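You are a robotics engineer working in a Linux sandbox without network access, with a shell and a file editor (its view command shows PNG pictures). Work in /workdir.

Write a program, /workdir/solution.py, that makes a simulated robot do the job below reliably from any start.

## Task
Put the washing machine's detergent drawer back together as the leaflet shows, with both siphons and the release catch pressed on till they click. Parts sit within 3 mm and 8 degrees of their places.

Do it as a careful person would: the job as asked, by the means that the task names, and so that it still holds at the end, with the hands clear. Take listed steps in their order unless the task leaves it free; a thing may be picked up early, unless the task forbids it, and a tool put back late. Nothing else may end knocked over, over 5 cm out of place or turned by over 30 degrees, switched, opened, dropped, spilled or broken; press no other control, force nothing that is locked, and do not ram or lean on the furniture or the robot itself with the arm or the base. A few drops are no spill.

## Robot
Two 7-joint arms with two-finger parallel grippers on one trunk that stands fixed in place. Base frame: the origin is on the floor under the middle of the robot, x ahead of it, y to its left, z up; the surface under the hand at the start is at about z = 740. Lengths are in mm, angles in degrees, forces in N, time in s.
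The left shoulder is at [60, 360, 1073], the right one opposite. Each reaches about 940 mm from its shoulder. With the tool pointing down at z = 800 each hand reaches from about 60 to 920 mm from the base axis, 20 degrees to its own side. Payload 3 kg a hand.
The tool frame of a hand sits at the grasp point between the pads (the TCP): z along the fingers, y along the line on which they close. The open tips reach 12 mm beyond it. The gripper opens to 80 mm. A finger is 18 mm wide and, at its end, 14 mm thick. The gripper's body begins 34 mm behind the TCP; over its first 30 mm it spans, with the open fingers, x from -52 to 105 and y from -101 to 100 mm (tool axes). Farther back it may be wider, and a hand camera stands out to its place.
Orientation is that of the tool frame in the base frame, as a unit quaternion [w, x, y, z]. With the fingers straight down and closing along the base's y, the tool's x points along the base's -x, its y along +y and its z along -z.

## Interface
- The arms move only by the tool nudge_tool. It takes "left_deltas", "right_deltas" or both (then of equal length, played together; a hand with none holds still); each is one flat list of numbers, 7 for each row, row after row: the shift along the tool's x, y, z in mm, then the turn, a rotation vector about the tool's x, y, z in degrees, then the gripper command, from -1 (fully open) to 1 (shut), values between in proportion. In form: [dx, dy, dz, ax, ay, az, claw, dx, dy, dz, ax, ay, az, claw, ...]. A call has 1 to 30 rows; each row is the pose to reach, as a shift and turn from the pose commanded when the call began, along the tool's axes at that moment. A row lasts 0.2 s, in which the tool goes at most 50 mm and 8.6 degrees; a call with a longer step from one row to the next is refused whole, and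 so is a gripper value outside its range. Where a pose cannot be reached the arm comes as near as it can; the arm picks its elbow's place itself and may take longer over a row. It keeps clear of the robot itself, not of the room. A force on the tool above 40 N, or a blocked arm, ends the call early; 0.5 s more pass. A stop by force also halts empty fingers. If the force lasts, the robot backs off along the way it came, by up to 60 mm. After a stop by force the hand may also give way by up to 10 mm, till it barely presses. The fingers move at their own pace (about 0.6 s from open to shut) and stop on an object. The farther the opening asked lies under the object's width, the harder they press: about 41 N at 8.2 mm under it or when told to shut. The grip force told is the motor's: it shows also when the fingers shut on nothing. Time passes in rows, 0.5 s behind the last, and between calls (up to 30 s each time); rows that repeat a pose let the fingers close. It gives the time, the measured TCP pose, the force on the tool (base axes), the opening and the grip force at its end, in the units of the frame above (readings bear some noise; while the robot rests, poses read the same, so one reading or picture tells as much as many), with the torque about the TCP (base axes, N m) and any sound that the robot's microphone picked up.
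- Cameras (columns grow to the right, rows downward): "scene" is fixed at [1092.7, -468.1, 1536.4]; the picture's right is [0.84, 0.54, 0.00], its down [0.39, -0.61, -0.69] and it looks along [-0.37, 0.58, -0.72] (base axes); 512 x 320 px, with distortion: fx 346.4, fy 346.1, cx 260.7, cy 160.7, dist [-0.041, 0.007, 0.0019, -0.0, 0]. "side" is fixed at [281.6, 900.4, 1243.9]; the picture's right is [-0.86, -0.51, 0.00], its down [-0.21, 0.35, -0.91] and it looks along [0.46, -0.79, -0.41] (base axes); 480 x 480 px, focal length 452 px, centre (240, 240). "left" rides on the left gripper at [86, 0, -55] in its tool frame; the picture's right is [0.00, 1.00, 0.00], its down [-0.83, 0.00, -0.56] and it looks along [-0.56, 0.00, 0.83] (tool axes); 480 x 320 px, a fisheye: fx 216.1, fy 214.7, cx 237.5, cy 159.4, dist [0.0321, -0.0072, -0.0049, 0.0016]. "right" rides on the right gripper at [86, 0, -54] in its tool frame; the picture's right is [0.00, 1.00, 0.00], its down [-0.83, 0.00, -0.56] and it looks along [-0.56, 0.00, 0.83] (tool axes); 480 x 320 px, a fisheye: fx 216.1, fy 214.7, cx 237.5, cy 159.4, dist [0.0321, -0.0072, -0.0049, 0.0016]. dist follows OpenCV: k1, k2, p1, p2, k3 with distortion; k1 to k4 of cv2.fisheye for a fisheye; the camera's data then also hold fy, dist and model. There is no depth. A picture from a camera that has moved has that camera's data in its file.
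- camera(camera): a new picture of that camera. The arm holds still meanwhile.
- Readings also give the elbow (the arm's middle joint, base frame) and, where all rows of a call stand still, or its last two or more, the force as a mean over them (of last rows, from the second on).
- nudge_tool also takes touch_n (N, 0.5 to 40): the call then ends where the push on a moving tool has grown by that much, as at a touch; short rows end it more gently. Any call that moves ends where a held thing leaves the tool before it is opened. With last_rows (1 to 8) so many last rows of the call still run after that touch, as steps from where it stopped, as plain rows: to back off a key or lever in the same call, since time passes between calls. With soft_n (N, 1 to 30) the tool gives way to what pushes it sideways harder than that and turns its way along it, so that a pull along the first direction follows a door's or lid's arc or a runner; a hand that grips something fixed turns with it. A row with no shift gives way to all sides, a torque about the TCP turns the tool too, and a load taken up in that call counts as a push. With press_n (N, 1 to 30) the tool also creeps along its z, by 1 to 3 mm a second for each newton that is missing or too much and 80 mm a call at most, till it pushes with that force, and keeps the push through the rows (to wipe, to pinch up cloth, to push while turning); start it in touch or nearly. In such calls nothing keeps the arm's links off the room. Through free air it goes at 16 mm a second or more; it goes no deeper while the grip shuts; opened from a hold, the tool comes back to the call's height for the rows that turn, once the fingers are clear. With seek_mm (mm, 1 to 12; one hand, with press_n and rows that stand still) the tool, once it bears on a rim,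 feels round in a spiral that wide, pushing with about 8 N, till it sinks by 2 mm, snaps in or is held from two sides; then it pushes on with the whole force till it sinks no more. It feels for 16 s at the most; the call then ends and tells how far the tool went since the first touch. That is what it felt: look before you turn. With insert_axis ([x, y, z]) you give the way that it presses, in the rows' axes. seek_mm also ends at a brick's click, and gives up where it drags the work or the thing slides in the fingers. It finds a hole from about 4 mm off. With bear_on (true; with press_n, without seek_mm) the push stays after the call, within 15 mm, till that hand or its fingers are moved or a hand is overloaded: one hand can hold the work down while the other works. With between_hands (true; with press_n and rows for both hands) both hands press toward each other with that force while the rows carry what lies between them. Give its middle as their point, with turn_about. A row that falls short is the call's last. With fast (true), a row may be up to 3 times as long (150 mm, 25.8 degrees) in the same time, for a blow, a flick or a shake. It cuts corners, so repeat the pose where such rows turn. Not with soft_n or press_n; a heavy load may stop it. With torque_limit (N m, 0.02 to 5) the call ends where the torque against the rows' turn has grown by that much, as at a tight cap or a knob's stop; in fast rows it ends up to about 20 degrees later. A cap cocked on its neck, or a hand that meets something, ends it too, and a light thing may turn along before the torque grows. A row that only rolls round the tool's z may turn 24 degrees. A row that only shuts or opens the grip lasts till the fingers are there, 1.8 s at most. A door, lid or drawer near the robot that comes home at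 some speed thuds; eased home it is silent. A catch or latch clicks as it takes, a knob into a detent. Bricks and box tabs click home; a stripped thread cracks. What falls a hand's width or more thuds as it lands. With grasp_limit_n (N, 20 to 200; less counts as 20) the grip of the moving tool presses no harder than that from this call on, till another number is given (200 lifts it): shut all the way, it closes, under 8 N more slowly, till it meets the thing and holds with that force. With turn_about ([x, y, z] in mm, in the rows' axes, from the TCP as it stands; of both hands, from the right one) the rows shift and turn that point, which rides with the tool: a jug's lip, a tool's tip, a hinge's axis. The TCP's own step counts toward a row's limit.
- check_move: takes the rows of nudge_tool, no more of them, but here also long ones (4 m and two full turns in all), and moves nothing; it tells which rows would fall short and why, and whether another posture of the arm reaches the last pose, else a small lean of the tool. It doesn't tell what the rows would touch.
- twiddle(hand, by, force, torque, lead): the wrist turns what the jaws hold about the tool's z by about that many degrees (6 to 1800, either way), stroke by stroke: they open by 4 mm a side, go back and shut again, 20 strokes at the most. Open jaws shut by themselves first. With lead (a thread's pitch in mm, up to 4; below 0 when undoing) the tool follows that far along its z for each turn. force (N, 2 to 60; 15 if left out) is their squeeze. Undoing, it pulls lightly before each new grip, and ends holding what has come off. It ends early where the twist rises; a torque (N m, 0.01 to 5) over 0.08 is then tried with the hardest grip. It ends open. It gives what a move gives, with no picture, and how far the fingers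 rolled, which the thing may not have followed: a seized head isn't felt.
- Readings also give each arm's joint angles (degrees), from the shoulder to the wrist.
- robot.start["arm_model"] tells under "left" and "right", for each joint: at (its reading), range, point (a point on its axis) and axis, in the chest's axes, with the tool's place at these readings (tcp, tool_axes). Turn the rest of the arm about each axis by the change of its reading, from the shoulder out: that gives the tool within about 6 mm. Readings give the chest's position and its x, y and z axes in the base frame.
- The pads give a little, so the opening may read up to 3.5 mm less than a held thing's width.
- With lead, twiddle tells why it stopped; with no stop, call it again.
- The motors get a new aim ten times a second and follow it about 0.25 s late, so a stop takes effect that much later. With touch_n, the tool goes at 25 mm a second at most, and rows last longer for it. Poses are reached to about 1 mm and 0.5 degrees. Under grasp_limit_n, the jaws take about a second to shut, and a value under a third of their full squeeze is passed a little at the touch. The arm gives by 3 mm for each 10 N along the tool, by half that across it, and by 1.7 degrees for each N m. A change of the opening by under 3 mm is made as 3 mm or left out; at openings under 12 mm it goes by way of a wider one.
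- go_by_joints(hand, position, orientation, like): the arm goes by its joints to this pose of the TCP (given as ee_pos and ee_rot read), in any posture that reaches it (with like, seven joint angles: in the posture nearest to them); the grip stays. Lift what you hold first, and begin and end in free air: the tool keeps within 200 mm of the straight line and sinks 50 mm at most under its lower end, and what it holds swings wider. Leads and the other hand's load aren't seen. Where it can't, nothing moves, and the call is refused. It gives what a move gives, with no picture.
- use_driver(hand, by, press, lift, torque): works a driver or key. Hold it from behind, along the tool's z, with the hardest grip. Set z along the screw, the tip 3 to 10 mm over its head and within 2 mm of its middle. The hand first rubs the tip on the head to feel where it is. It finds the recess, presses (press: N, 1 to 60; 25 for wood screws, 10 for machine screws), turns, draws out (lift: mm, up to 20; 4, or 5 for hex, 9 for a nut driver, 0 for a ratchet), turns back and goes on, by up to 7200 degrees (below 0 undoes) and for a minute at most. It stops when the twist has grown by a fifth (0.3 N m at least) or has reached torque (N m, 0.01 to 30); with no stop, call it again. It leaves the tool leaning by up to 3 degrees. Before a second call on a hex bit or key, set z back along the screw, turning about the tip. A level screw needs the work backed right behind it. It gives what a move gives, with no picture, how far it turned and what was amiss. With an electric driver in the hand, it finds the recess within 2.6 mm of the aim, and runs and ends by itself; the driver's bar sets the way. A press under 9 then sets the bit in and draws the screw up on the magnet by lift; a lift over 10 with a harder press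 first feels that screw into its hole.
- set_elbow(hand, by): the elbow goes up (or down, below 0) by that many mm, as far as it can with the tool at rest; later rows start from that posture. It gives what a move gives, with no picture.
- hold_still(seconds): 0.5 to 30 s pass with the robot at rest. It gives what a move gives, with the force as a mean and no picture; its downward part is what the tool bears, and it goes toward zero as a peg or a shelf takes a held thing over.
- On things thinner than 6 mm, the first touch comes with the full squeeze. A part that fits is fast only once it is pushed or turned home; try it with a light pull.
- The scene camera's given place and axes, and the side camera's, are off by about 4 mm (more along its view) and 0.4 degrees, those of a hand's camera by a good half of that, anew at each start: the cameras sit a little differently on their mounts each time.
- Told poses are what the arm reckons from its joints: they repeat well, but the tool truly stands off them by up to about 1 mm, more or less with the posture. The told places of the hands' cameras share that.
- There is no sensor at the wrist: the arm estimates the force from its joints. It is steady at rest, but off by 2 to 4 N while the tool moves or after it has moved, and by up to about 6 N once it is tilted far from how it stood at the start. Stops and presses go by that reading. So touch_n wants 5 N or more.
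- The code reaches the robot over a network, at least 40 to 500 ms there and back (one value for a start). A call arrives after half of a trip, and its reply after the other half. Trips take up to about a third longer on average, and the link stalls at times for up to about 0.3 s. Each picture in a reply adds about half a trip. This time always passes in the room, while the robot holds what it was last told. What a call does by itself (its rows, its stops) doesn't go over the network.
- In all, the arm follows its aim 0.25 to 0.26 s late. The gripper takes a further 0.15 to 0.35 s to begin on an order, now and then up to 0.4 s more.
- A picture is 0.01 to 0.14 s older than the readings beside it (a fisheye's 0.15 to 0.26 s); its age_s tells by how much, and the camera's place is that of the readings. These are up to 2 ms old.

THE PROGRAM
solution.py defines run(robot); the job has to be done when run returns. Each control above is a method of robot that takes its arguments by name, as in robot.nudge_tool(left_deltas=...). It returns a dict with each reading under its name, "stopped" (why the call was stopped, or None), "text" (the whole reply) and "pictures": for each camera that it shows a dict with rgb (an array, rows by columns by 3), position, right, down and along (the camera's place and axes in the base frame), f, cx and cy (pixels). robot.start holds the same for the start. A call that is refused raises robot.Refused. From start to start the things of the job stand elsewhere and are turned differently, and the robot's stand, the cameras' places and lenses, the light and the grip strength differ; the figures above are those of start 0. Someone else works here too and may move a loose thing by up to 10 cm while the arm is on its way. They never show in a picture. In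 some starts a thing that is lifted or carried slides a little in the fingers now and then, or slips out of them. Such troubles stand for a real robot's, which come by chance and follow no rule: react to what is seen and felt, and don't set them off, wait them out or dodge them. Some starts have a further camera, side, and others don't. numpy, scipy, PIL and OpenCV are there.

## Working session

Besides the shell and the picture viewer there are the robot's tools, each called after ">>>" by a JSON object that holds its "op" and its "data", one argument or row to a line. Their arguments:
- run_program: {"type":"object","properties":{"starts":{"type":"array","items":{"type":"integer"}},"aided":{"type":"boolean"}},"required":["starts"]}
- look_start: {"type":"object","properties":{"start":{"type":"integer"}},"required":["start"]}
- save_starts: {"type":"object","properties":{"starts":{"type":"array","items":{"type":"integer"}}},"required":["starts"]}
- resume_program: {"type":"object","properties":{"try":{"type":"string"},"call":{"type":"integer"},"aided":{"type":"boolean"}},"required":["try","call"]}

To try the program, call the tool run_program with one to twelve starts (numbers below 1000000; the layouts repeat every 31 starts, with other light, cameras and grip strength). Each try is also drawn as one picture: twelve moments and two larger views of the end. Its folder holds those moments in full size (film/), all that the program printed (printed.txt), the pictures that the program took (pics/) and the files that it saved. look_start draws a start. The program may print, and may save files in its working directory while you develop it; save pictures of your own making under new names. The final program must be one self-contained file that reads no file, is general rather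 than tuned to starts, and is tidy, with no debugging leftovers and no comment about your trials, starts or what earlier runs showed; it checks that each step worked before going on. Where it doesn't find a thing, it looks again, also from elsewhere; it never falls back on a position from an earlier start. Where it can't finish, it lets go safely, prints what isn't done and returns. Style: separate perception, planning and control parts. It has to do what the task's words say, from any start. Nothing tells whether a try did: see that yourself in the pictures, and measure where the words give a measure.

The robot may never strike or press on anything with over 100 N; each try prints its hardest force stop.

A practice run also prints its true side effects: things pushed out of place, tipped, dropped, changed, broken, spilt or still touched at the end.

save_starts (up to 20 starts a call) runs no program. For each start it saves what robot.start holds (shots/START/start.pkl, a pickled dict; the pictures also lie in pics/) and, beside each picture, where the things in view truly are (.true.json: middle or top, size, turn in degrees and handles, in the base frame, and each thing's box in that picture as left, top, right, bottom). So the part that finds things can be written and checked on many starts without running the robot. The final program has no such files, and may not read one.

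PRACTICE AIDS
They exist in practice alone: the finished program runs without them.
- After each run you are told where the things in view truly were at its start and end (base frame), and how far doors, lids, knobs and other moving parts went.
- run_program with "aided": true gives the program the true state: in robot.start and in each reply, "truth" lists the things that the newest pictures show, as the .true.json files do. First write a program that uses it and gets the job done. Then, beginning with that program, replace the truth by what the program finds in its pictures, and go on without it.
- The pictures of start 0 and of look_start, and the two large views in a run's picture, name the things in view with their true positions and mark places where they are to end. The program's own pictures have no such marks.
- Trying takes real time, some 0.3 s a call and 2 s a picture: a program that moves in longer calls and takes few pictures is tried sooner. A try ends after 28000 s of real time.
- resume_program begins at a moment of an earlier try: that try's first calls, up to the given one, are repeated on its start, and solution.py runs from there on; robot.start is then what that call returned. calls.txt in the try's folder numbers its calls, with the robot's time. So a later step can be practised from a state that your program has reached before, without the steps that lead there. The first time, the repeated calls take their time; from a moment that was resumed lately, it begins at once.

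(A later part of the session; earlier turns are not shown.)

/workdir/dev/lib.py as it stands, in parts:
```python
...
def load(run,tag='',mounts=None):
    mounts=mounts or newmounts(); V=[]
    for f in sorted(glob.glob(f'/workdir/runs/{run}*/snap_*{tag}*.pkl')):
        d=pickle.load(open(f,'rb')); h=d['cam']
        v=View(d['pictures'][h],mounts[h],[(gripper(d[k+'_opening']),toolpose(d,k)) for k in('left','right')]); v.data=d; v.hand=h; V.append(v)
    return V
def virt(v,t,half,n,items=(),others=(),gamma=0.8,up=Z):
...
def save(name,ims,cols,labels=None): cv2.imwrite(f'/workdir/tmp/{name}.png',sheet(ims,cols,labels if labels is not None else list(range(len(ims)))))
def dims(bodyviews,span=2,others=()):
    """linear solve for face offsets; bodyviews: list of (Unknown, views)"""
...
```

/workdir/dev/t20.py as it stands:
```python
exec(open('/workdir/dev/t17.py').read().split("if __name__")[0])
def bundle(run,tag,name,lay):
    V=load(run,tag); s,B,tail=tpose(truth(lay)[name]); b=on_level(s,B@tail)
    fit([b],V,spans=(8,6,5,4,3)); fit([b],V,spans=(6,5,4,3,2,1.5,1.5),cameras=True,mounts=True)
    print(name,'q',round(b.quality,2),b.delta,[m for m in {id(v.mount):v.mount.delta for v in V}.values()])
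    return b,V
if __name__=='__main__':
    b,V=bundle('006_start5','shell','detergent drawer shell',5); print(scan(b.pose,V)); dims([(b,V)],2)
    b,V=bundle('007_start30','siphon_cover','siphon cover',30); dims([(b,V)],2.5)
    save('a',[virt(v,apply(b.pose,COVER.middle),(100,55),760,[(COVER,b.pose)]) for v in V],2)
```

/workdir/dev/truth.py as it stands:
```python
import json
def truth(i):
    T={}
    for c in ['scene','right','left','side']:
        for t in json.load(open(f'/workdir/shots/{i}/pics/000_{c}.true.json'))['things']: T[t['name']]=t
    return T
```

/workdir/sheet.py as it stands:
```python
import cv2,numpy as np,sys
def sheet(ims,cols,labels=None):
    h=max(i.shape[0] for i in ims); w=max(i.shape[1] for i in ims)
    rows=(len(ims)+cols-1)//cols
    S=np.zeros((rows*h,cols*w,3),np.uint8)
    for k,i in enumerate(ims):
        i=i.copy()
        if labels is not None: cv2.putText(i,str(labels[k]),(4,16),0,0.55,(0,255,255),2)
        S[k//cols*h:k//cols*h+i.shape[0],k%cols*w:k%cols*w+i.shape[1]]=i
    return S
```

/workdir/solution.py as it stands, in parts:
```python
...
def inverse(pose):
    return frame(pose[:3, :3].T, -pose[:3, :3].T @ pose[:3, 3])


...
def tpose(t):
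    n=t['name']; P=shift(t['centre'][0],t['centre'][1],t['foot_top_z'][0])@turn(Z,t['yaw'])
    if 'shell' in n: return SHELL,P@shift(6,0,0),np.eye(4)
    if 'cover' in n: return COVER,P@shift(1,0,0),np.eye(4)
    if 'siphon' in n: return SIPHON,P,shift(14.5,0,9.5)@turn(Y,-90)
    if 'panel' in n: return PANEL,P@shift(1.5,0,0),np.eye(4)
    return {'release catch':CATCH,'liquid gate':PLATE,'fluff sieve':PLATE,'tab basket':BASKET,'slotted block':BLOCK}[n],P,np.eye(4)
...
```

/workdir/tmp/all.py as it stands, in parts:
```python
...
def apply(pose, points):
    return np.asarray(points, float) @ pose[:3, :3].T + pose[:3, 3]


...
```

View /workdir/tmp/a.png

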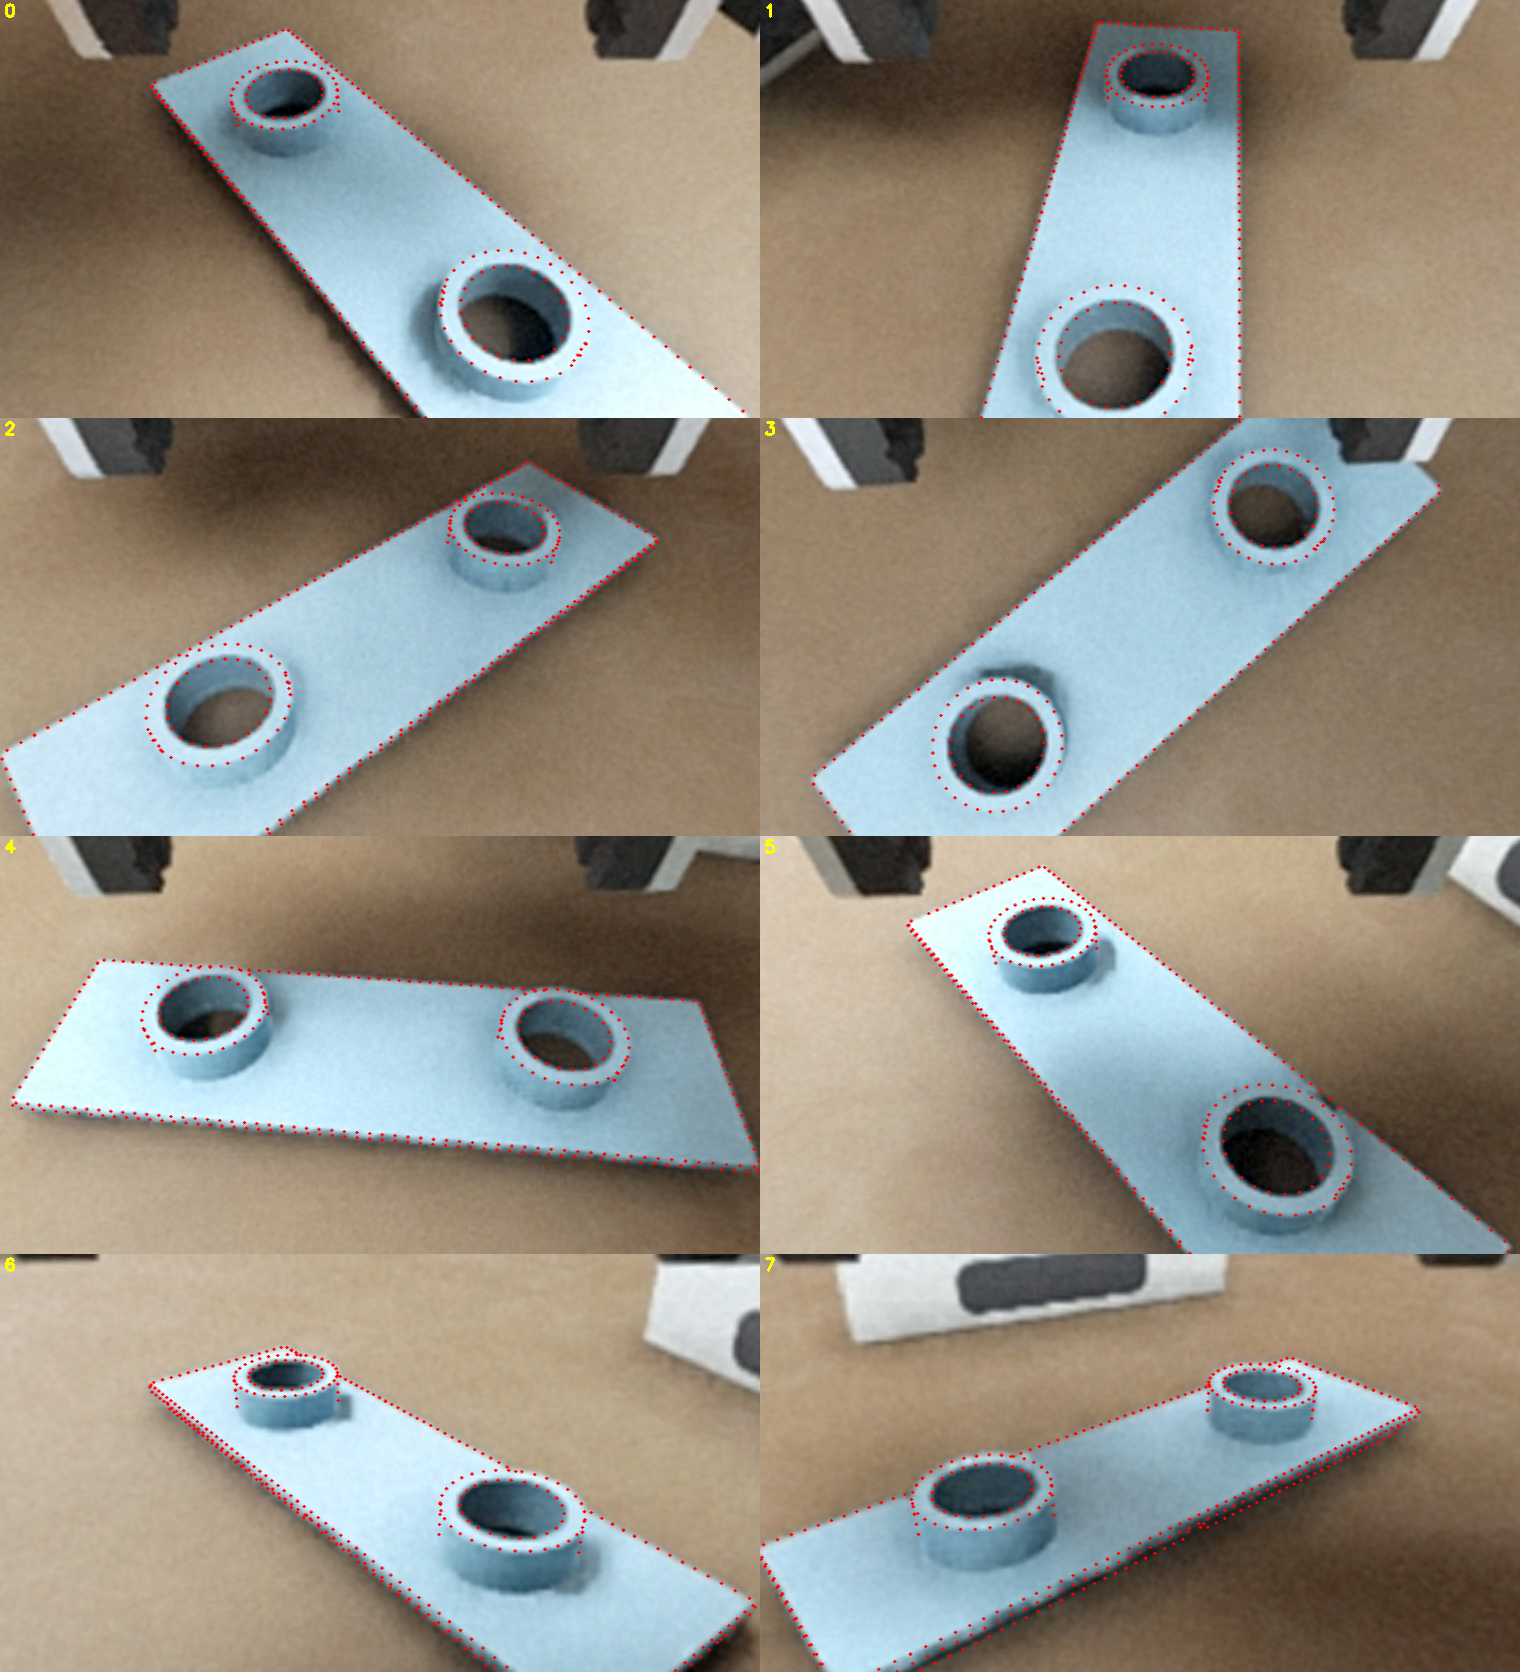

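```bash
cd /workdir && cat > dev/t21.py <<'E'
exec(open('/workdir/dev/t20.py').read().split('\nif __name__')[0])
ims=[]
for run,tag,name,lay,half in (('007_start10','front_panel','front panel',10,(100,60)),):
    b,V=bundle(run,tag,name,lay); dims([(b,V)],2.5)
    ims+=[virt(v,apply(b.pose,b.shape.middle),half,520,[(b.shape,b.pose)]) for v in V]
save('a',ims,3); ims=[]
for run,tag,name,lay,half in (('007_start10','tab_basket','tab basket',10,50),('007_start10','liquid_gate','liquid gate',10,40),('007_start10','fluff_sieve','fluff sieve',10,40),('007_start30','release_catch','release catch',30,28),('007_start30','blue_siphon','blue siphon',30,25),('007_start30','green_siphon','green siphon',30,25)):
    b,V=bundle(run,tag,name,lay); dims([(b,V)],2.5)
    ims+=[virt(v,apply(b.pose,b.shape.middle),half,260,[(b.shape,b.pose)]) for v in V[-6:]]
save('b',ims,6)
E
python dev/t21.py; ls start0 start0/pics; cat start0/pics/000_scene.json | head -c 1500
```

```text
front panel q 0.46 [-1.27  0.83  0.21  0.18  0.29  0.34] [array([ 1.62, -1.  ,  2.28, -0.46, -0.02,  0.06])]
box 0   -16.1      0.3    -84.8     84.9      0.2     65.9    d [-0.1  0.3  0.2 -0.1  0.2 -0.1]
box 1     0.0?    12.9    -44.9~    44.9     39.3     43.6    d [ 0.  -0.1  0.1 -0.1 -0.7 -0.4]
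box 2     0.0?    12.5     37.8?    44.9      0.5~    40.0?   d [ 0.  -0.5 -1.2 -0.1  0.5  0. ]
box 3     0.0?    12.7    -44.8    -38.0?     1.1~    40.0?   d [ 0.  -0.3  0.2  1.   1.1  0. ]
box 4     8.4~    13.0     31.6     39.0?     0.9~    40.0?   d [ 0.4 -0.  -0.4  0.   0.9  0. ]
box 5     8.0~    12.7    -39.0?   -31.7      0.4~    40.0?   d [ 0.  -0.3  0.   0.3  0.4  0. ]
tab basket q 0.51 [ 0.24  0.85 -0.13  0.19  0.28  0.01] [array([ 0.34,  2.17, -4.97, -0.03, -0.05, -0.27])]
box 0   -34.4     34.4    -22.0     21.8      0.1      2.0?   d [ 0.1 -0.1 -0.  -0.2  0.1  0. ]
box 1   -34.4     34.6     18.9     22.0      2.0?    33.9    d [ 0.1  0.1 -0.6  0.   0.  -0.1]
box 2   -34.8     34.6    -22.1    -19.2      2.0?    33.8    d [-0.3  0.1 -0.1  0.3  0.  -0.2]
box 3   -34.9    -31.5    -19.5?    19.5?     2.0?    33.7    d [-0.4  0.5  0.   0.   0.  -0.3]
box 4    31.5     34.9    -19.5?    19.5?     2.0?    33.7    d [-0.5  0.4  0.   0.   0.  -0.3]
box 5    -1.6      1.5    -19.3     19.2~     2.0?    39.0~   d [-0.1  0.   0.2 -0.3  0.   0. ]
box 6    -6.1      6.0    -15.7     15.8     39.6     54.7    d [-0.1  0.   0.3 -0.2  0.6 -0.3]
liquid gate q 0.4 [-0.18  1.03 -0.14 -0.09  0.04  0.64] [array([-0.08,  1.61, -8.92, -0.13,  0.13,  0.07])]
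box 0    -1.9      2.0    -22.6     22.6     -0.3~    43.1    d [ 0.1 -0.  -0.1  0.1 -0.3  0.1]
box 1    -5.9      5.9    -15.6     15.3     43.0~    57.1    d [ 0.1 -0.1  0.4 -0.7 -0.   0.1]
fluff sieve q 0.36 [ 0.37  0.63 -0.2  -0.13 -0.02  0.47] [array([-0.16,  1.78, -8.38, -0.1 ,  0.19,  0.24])]
box 0    -1.9      2.0    -22.5     22.5     -0.4~    43.1    d [ 0.1 -0.   0.   0.  -0.4  0.1]
box 1    -5.9      5.9    -15.4     15.5     42.7     57.1    d [ 0.1 -0.1  0.6 -0.5 -0.3  0.1]
release catch q 0.57 [ 0.56 -0.36 -0.15 -0.01 -0.13  0.09] [array([-0.57,  0.29, -4.03,  0.48, -0.  ,  0.01])]
box 0   -18.9     18.9    -12.9     13.0     13.6     22.1    d [ 0.1 -0.1  0.1 -0.  -0.4  0.1]
box 1   -13.1     13.0     -8.2      8.1      0.5     14.0?   d [-0.1  0.  -0.2  0.1  0.5  0. ]
blue siphon q 0.62 [-0.21 -0.74 -0.09 -0.01 -0.    0.49] [array([ 1.72,  0.16, -2.74, -0.16,  0.34,  0.01])]
cyl 0     0.0     -0.0      9.6      0.0     28.8      5.2      0.0?
green siphon q 0.63 [ 0.23 -0.66 -0.04  0.09  0.12 -0.28] [array([-0.59, -1.03, -4.47,  0.13,  0.02, -0.08])]
cyl 0     0.0     -0.0      9.4     -0.0     29.1      5.5      0.0?
start0:
pics

start0/pics:
000_left.json
000_left.png
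000_right.json
000_right.png
000_scene.json
000_scene.png
000_side.json
000_side.png
{"position": [1092.7, -468.1, 1536.4], "right": [0.8427, 0.5384, 0.0], "down": [0.3895, -0.6096, -0.6904], "along": [-0.3718, 0.5818, -0.7234], "f": 346.4, "cx": 260.7, "cy": 160.7, "fy": 346.1, "dist": [-0.041, 0.007, 0.0019, -0.0, 0], "model": "radial", "age_s": 0.106}
```

View /workdir/tmp/a.png

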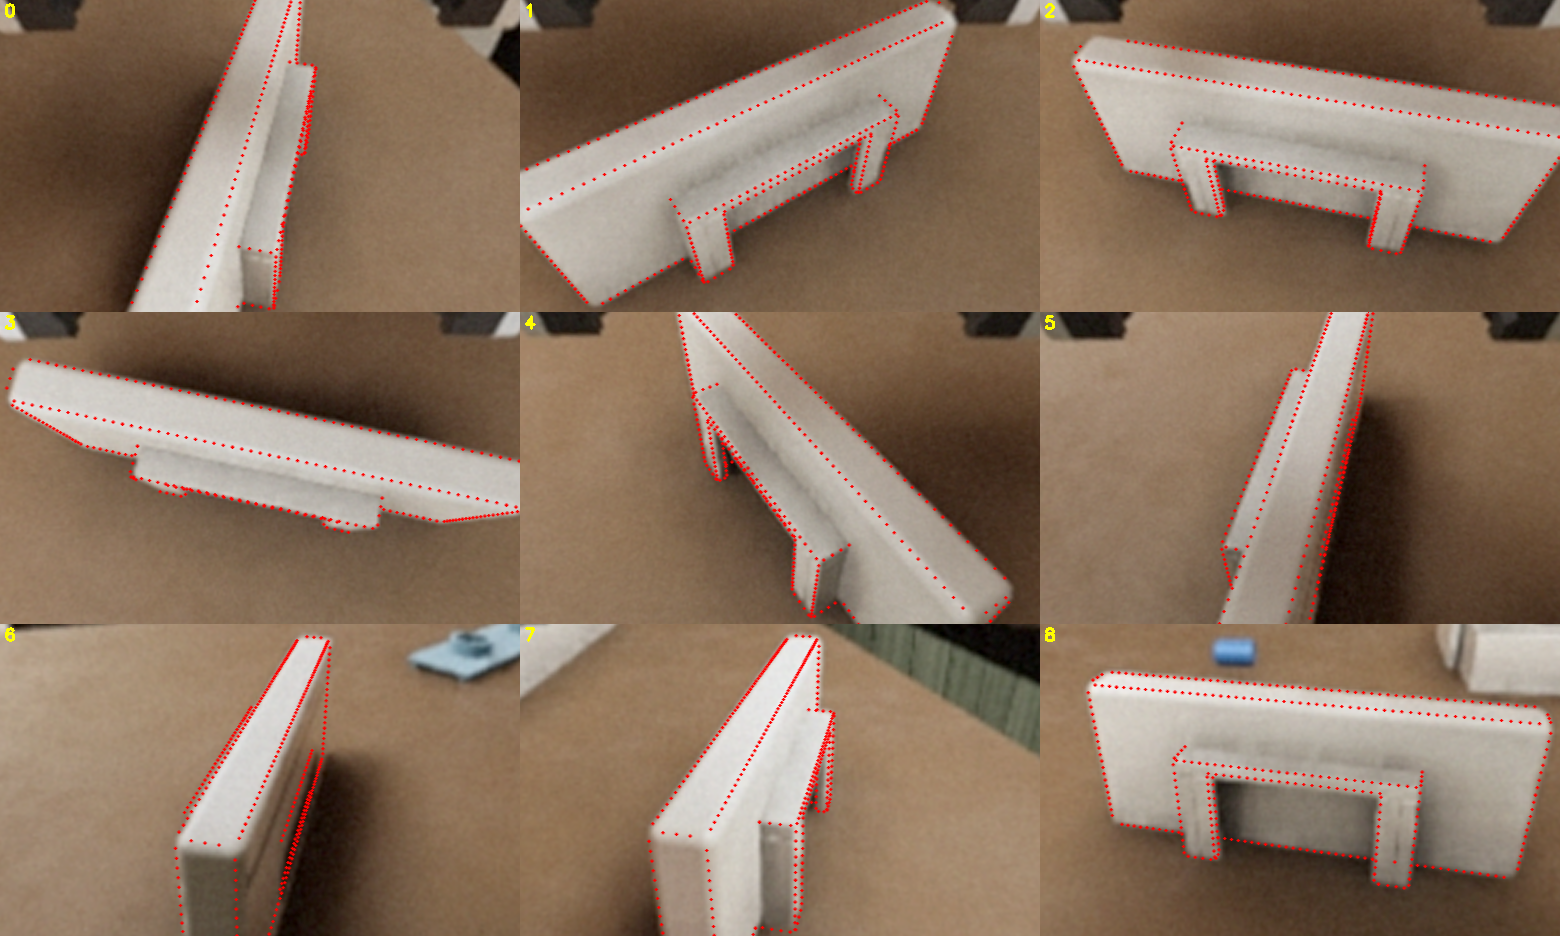

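View /workdir/tmp/b.png

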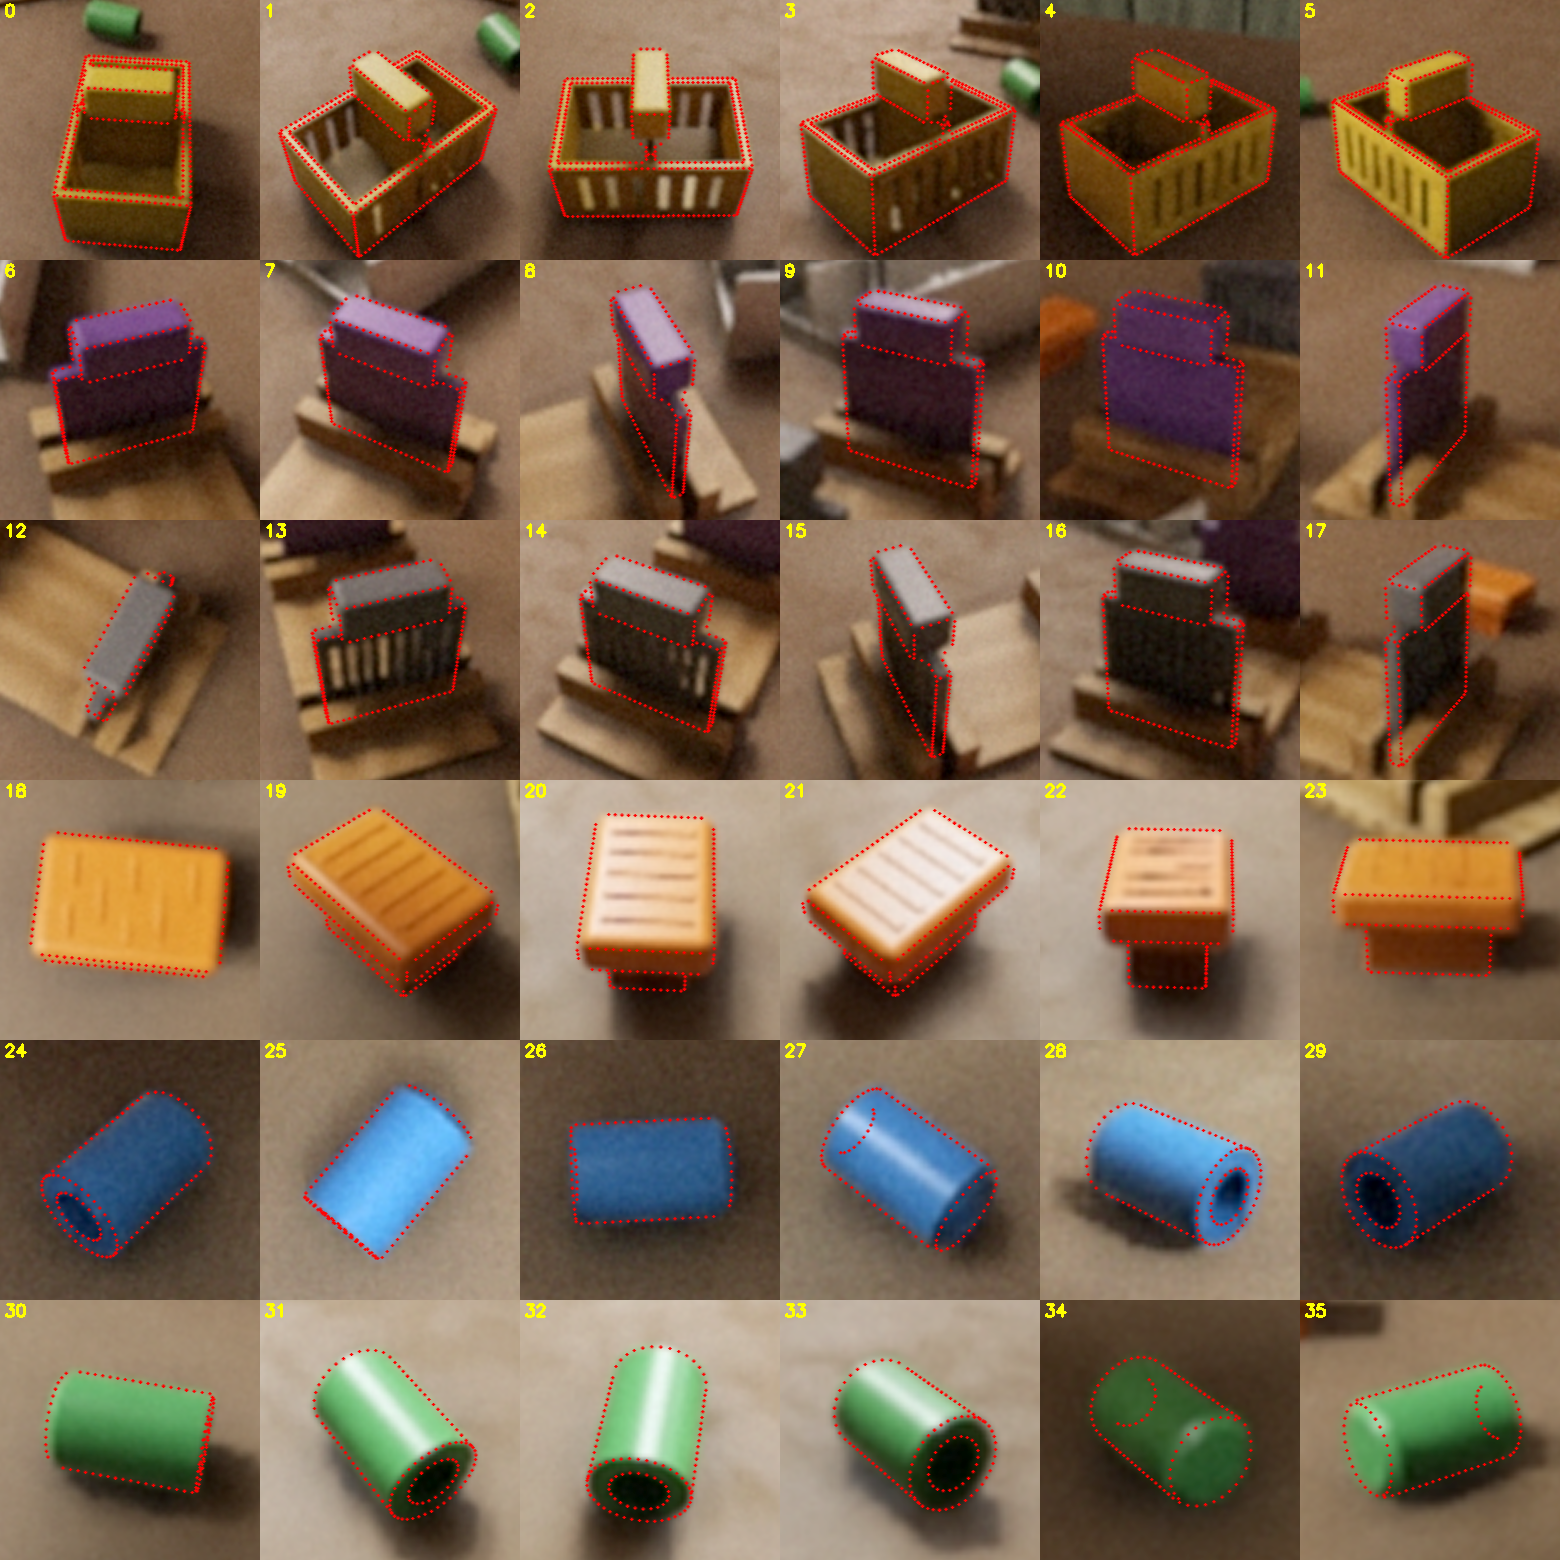

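View /workdir/start0/pics/000_scene.png

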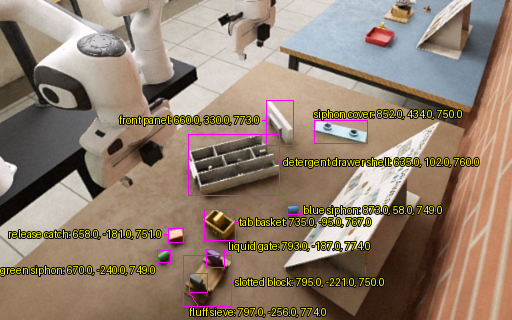

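```bash
cd /workdir && ls tmp | head -50; ls runs/005_start7 runs/008_start30 | grep -v snap; cat runs/008_start30/printed.txt | cut -c1-200 | tail -30; python - <<'E'
import pickle,glob
for f in sorted(glob.glob('runs/008_start30/snap*'))[-2:]:
    d=pickle.load(open(f,'rb'))
    for t in d.get('truth',[]): print(f[-14:],t)
E
```

```text
a.png
all.py
b.png
c.png
charts.pkl
col.pkl
d.png
l1.png
l10.png
l6.png
log.txt
m0.txt
m1.txt
room0.pkl
room1.pkl
room10.pkl
room19.pkl
room2.pkl
room27.pkl
room3.pkl
room4.pkl
room5.pkl
room6.pkl
room7.pkl
room8.pkl
room9.pkl
s0.png
s1.png
s2.png
runs/005_start7:
calls.txt
film
film.png
pics
printed.txt
solution.py

runs/008_start30:
calls.txt
film
film.png
log.txt
pics
printed.txt
solution.py
/snap_041_.pkl {'name': 'detergent drawer shell', 'centre': [588.0, -38.0, 764.0], 'size': [252.0, 150.0, 40.0], 'yaw': -22.0, 'tilt': 0, 'foot_top_z': [743.0, 784.0]}
/snap_041_.pkl {'name': 'liquid gate', 'centre': [812.0, -156.0, 774.0], 'size': [12.0, 45.0, 57.0], 'yaw': -114.0, 'tilt': 6, 'foot_top_z': [745.0, 803.0]}
/snap_041_.pkl {'name': 'fluff sieve', 'centre': [784.0, -221.0, 774.0], 'size': [12.0, 45.0, 57.0], 'yaw': -114.0, 'tilt': 4, 'foot_top_z': [746.0, 803.0]}
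/snap_041_.pkl {'name': 'tab basket', 'centre': [817.0, -420.0, 767.0], 'size': [69.0, 44.0, 55.0], 'yaw': 150.0, 'tilt': 0, 'foot_top_z': [740.0, 795.0]}
/snap_041_.pkl {'name': 'siphon cover', 'centre': [540.0, 378.0, 750.0], 'size': [177.0, 52.0, 20.0], 'yaw': 109.0, 'tilt': 0, 'foot_top_z': [740.0, 760.0]}
/snap_041_.pkl {'name': 'front panel', 'centre': [698.0, 363.0, 773.0], 'size': [30.0, 170.0, 66.0], 'yaw': 5.0, 'tilt': 0, 'foot_top_z': [740.0, 806.0]}
/snap_041_.pkl {'name': 'blue siphon', 'centre': [535.0, 165.0, 749.0], 'size': [19.0, 19.0, 29.0], 'yaw': 118.0, 'tilt': 90, 'foot_top_z': [740.0, 759.0]}
/snap_041_.pkl {'name': 'green siphon', 'centre': [658.0, -297.0, 749.0], 'size': [19.0, 19.0, 29.0], 'yaw': -37.0, 'tilt': 90, 'foot_top_z': [740.0, 759.0]}
/snap_041_.pkl {'name': 'release catch', 'centre': [682.0, -170.0, 751.0], 'size': [38.0, 26.0, 22.0], 'yaw': 162.0, 'tilt': 0, 'foot_top_z': [740.0, 762.0]}
/snap_041_.pkl {'name': 'slotted block', 'centre': [797.0, -191.0, 750.0], 'size': [120.0, 60.0, 20.0], 'yaw': -114.0, 'tilt': 0, 'foot_top_z': [740.0, 760.0]}
/snap_042_.pkl {'name': 'detergent drawer shell', 'centre': [588.0, -38.0, 760.0], 'size': [252.0, 150.0, 40.0], 'yaw': -22.0, 'tilt': 0, 'foot_top_z': [740.0, 780.0]}
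/snap_042_.pkl {'name': 'liquid gate', 'centre': [812.0, -156.0, 774.0], 'size': [12.0, 45.0, 57.0], 'yaw': -114.0, 'tilt': 6, 'foot_top_z': [745.0, 803.0]}
/snap_042_.pkl {'name': 'fluff sieve', 'centre': [784.0, -221.0, 774.0], 'size': [12.0, 45.0, 57.0], 'yaw': -114.0, 'tilt': 4, 'foot_top_z': [746.0, 803.0]}
/snap_042_.pkl {'name': 'tab basket', 'centre': [817.0, -420.0, 767.0], 'size': [69.0, 44.0, 55.0], 'yaw': 150.0, 'tilt': 0, 'foot_top_z': [740.0, 795.0]}
/snap_042_.pkl {'name': 'siphon cover', 'centre': [540.0, 378.0, 750.0], 'size': [177.0, 52.0, 20.0], 'yaw': 109.0, 'tilt': 0, 'foot_top_z': [740.0, 760.0]}
/snap_042_.pkl {'name': 'front panel', 'centre': [698.0, 363.0, 773.0], 'size': [30.0, 170.0, 66.0], 'yaw': 5.0, 'tilt': 0, 'foot_top_z': [740.0, 806.0]}
/snap_042_.pkl {'name': 'blue siphon', 'centre': [535.0, 165.0, 749.0], 'size': [19.0, 19.0, 29.0], 'yaw': 118.0, 'tilt': 90, 'foot_top_z': [740.0, 759.0]}
/snap_042_.pkl {'name': 'green siphon', 'centre': [658.0, -297.0, 749.0], 'size': [19.0, 19.0, 29.0], 'yaw': -37.0, 'tilt': 90, 'foot_top_z': [740.0, 759.0]}
/snap_042_.pkl {'name': 'release catch', 'centre': [682.0, -171.0, 751.0], 'size': [38.0, 26.0, 22.0], 'yaw': 164.0, 'tilt': 0, 'foot_top_z': [740.0, 762.0]}
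/snap_042_.pkl {'name': 'slotted block', 'centre': [797.0, -191.0, 750.0], 'size': [120.0, 60.0, 20.0], 'yaw': -114.0, 'tilt': 0, 'foot_top_z': [740.0, 760.0]}
```

```bash
cd /workdir && python -c "
from PIL import Image
for n in ('l1','l6','l10'): print(n,Image.open(f'tmp/{n}.png').size)
"; grep -il snap runs/*/log.txt runs/*/printed.txt | head; grep -n "heard" runs/*/log.txt | cut -c1-220 | head
```

```text
l1 (1467, 1100)
l6 (1467, 1100)
l10 (1467, 1100)
runs/008_start30/log.txt
runs/009_start19/log.txt
runs/009_start27/log.txt
runs/010_start19/log.txt
runs/011_start31/log.txt
runs/011_start32/log.txt
runs/011_start33/log.txt
runs/011_start34/log.txt
runs/011_start35/log.txt
runs/011_start36/log.txt
runs/009_start19/log.txt:153:  [105] t=143.1 nudge r n=5  [503.1, 70.6, 792.1] F [-1.9, -7.6, 24.3] o 25.0 q [43, 36, 1, 112, -3, 32, -124] heard: snap
runs/009_start27/log.txt:151:  [104] t=160.1 nudge r n=5  [481.2, 2.7, 794.4] F [-3.7, -1.9, 19.8] o 25.0 q [38, 29, 2, 125, -4, 26, -126] heard: snap
```

View /workdir/tmp/l1.png

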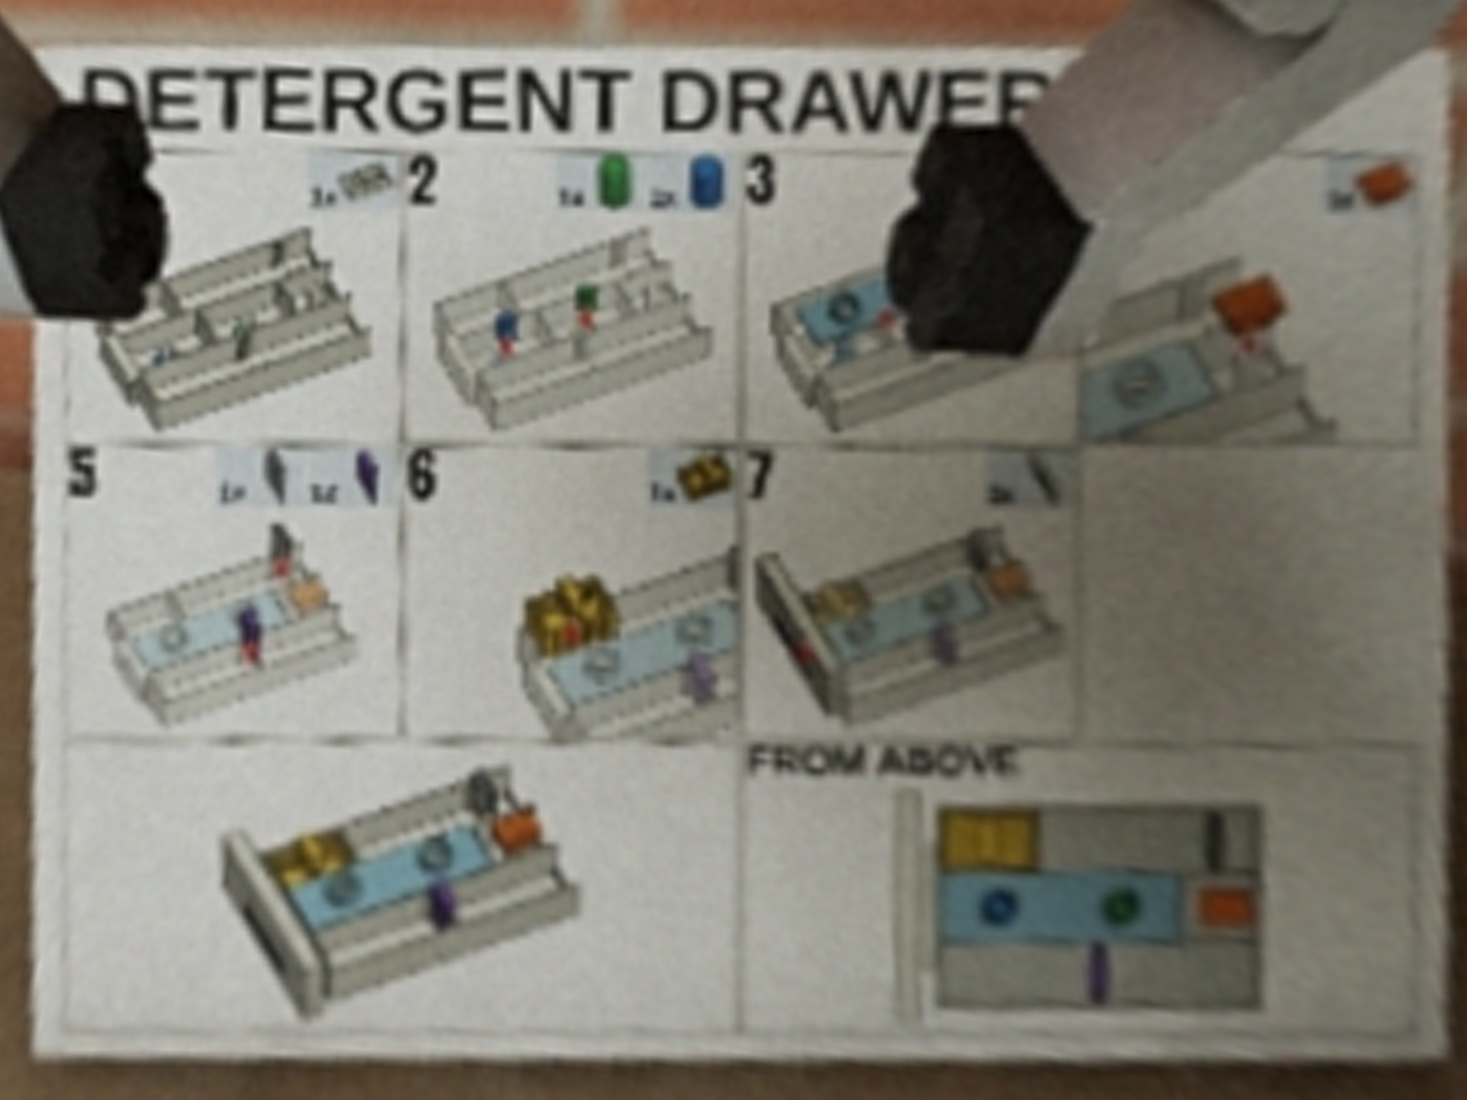

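```bash
cd /workdir && cat > dev/t22.py <<'E'
exec(open('/workdir/dev/lib.py').read())
for r in ('009_start19','009_start27'):
  for f in sorted(glob.glob(f'runs/{r}/snap*'))[-4:]:
    d=pickle.load(open(f,'rb')); T={t['name']:t for t in d.get('truth',[])}
    if 'detergent drawer shell' not in T: continue
    S=tpose(T['detergent drawer shell'])[1]
    print(f[-14:],[(n[:9],apply(inverse(S),t['centre']),t['foot_top_z'],round(t['yaw']-T['detergent drawer shell']['yaw'])) for n,t in T.items() if np.abs(apply(inverse(S),t['centre'])[:2]/(160,90)).max()<1 and 'shell' not in n])
E
python dev/t22.py; grep -n "SHELL\|COVER\|seat\|SEAT" runs/009_start19/solution.py | head -20
```

```text
/snap_028_.pkl [('release c', array([94.45,  0.45, 39.  ]), [768.0, 791.0], -180)]
/snap_029_.pkl [('release c', array([93.46,  0.28, 39.  ]), [768.0, 790.0], -180)]
/snap_030_.pkl [('release c', array([93.46,  0.28, 39.  ]), [768.0, 790.0], -180)]
/snap_031_.pkl [('release c', array([93.46,  0.28, 39.  ]), [768.0, 790.0], -180)]
/snap_028_.pkl [('release c', array([93.82,  0.05, 39.  ]), [768.0, 791.0], -179)]
/snap_029_.pkl [('release c', array([93.82,  0.05, 39.  ]), [768.0, 790.0], -179)]
/snap_030_.pkl [('release c', array([93.82,  0.05, 39.  ]), [768.0, 790.0], -179)]
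/snap_031_.pkl [('release c', array([93.82,  0.05, 39.  ]), [768.0, 790.0], -179)]
233:SHELL = Shape(
240:COVER = Shape([(-89.5, 87.5, -26, 26, 6.5, 9), *mirrored(-86, -2.7, 20, 22, 0, 6.5), *mirrored(2.7, 86, 20, 22, 0, 6.5)],
572:    if 'shell' in n: return SHELL,P@shift(6,0,0),np.eye(4)
573:    if 'cover' in n: return COVER,P@shift(1,0,0),np.eye(4)
609:    shell=Unknown(S,(3,3,.2,.1,.1,2),shape=SHELL); C=[]
629:    seat=shell.pose@shift(96,0,40); c=[seat,seat@turn(Z,180)]; q,ok=rig.arms[h].solve(np.array([p@inverse(grasp) for p in c])); seat=c[np.argmin(np.abs(q[:,6]+45)+1000*~ok)]
630:    over(h,shift(0,0,8)@seat@inverse(grasp))
631:    t=seat[:3,3]; up(o,1000); watch(o,t+(-40,-s*290,200),t); watch(o,t+(-30,-s*250,110),t)
632:    flip=inverse(shell.pose@shift(96,0,40))@seat
635:        part=Unknown(rig.tool(h),(3,.5,3,.5,2,.5),grasp,CATCH); shell=Unknown(shell.pose,(2,2,.5,.2,.2,1),shape=SHELL)
637:        grasp=inverse(rig.tool(h))@part.pose; seat=shell.pose@shift(96,0,40)@flip
638:        settle(h,shift(0,0,z)@seat@inverse(grasp),3)
639:    top=seat@inverse(grasp); rig.look(h); rig.look(o)
```

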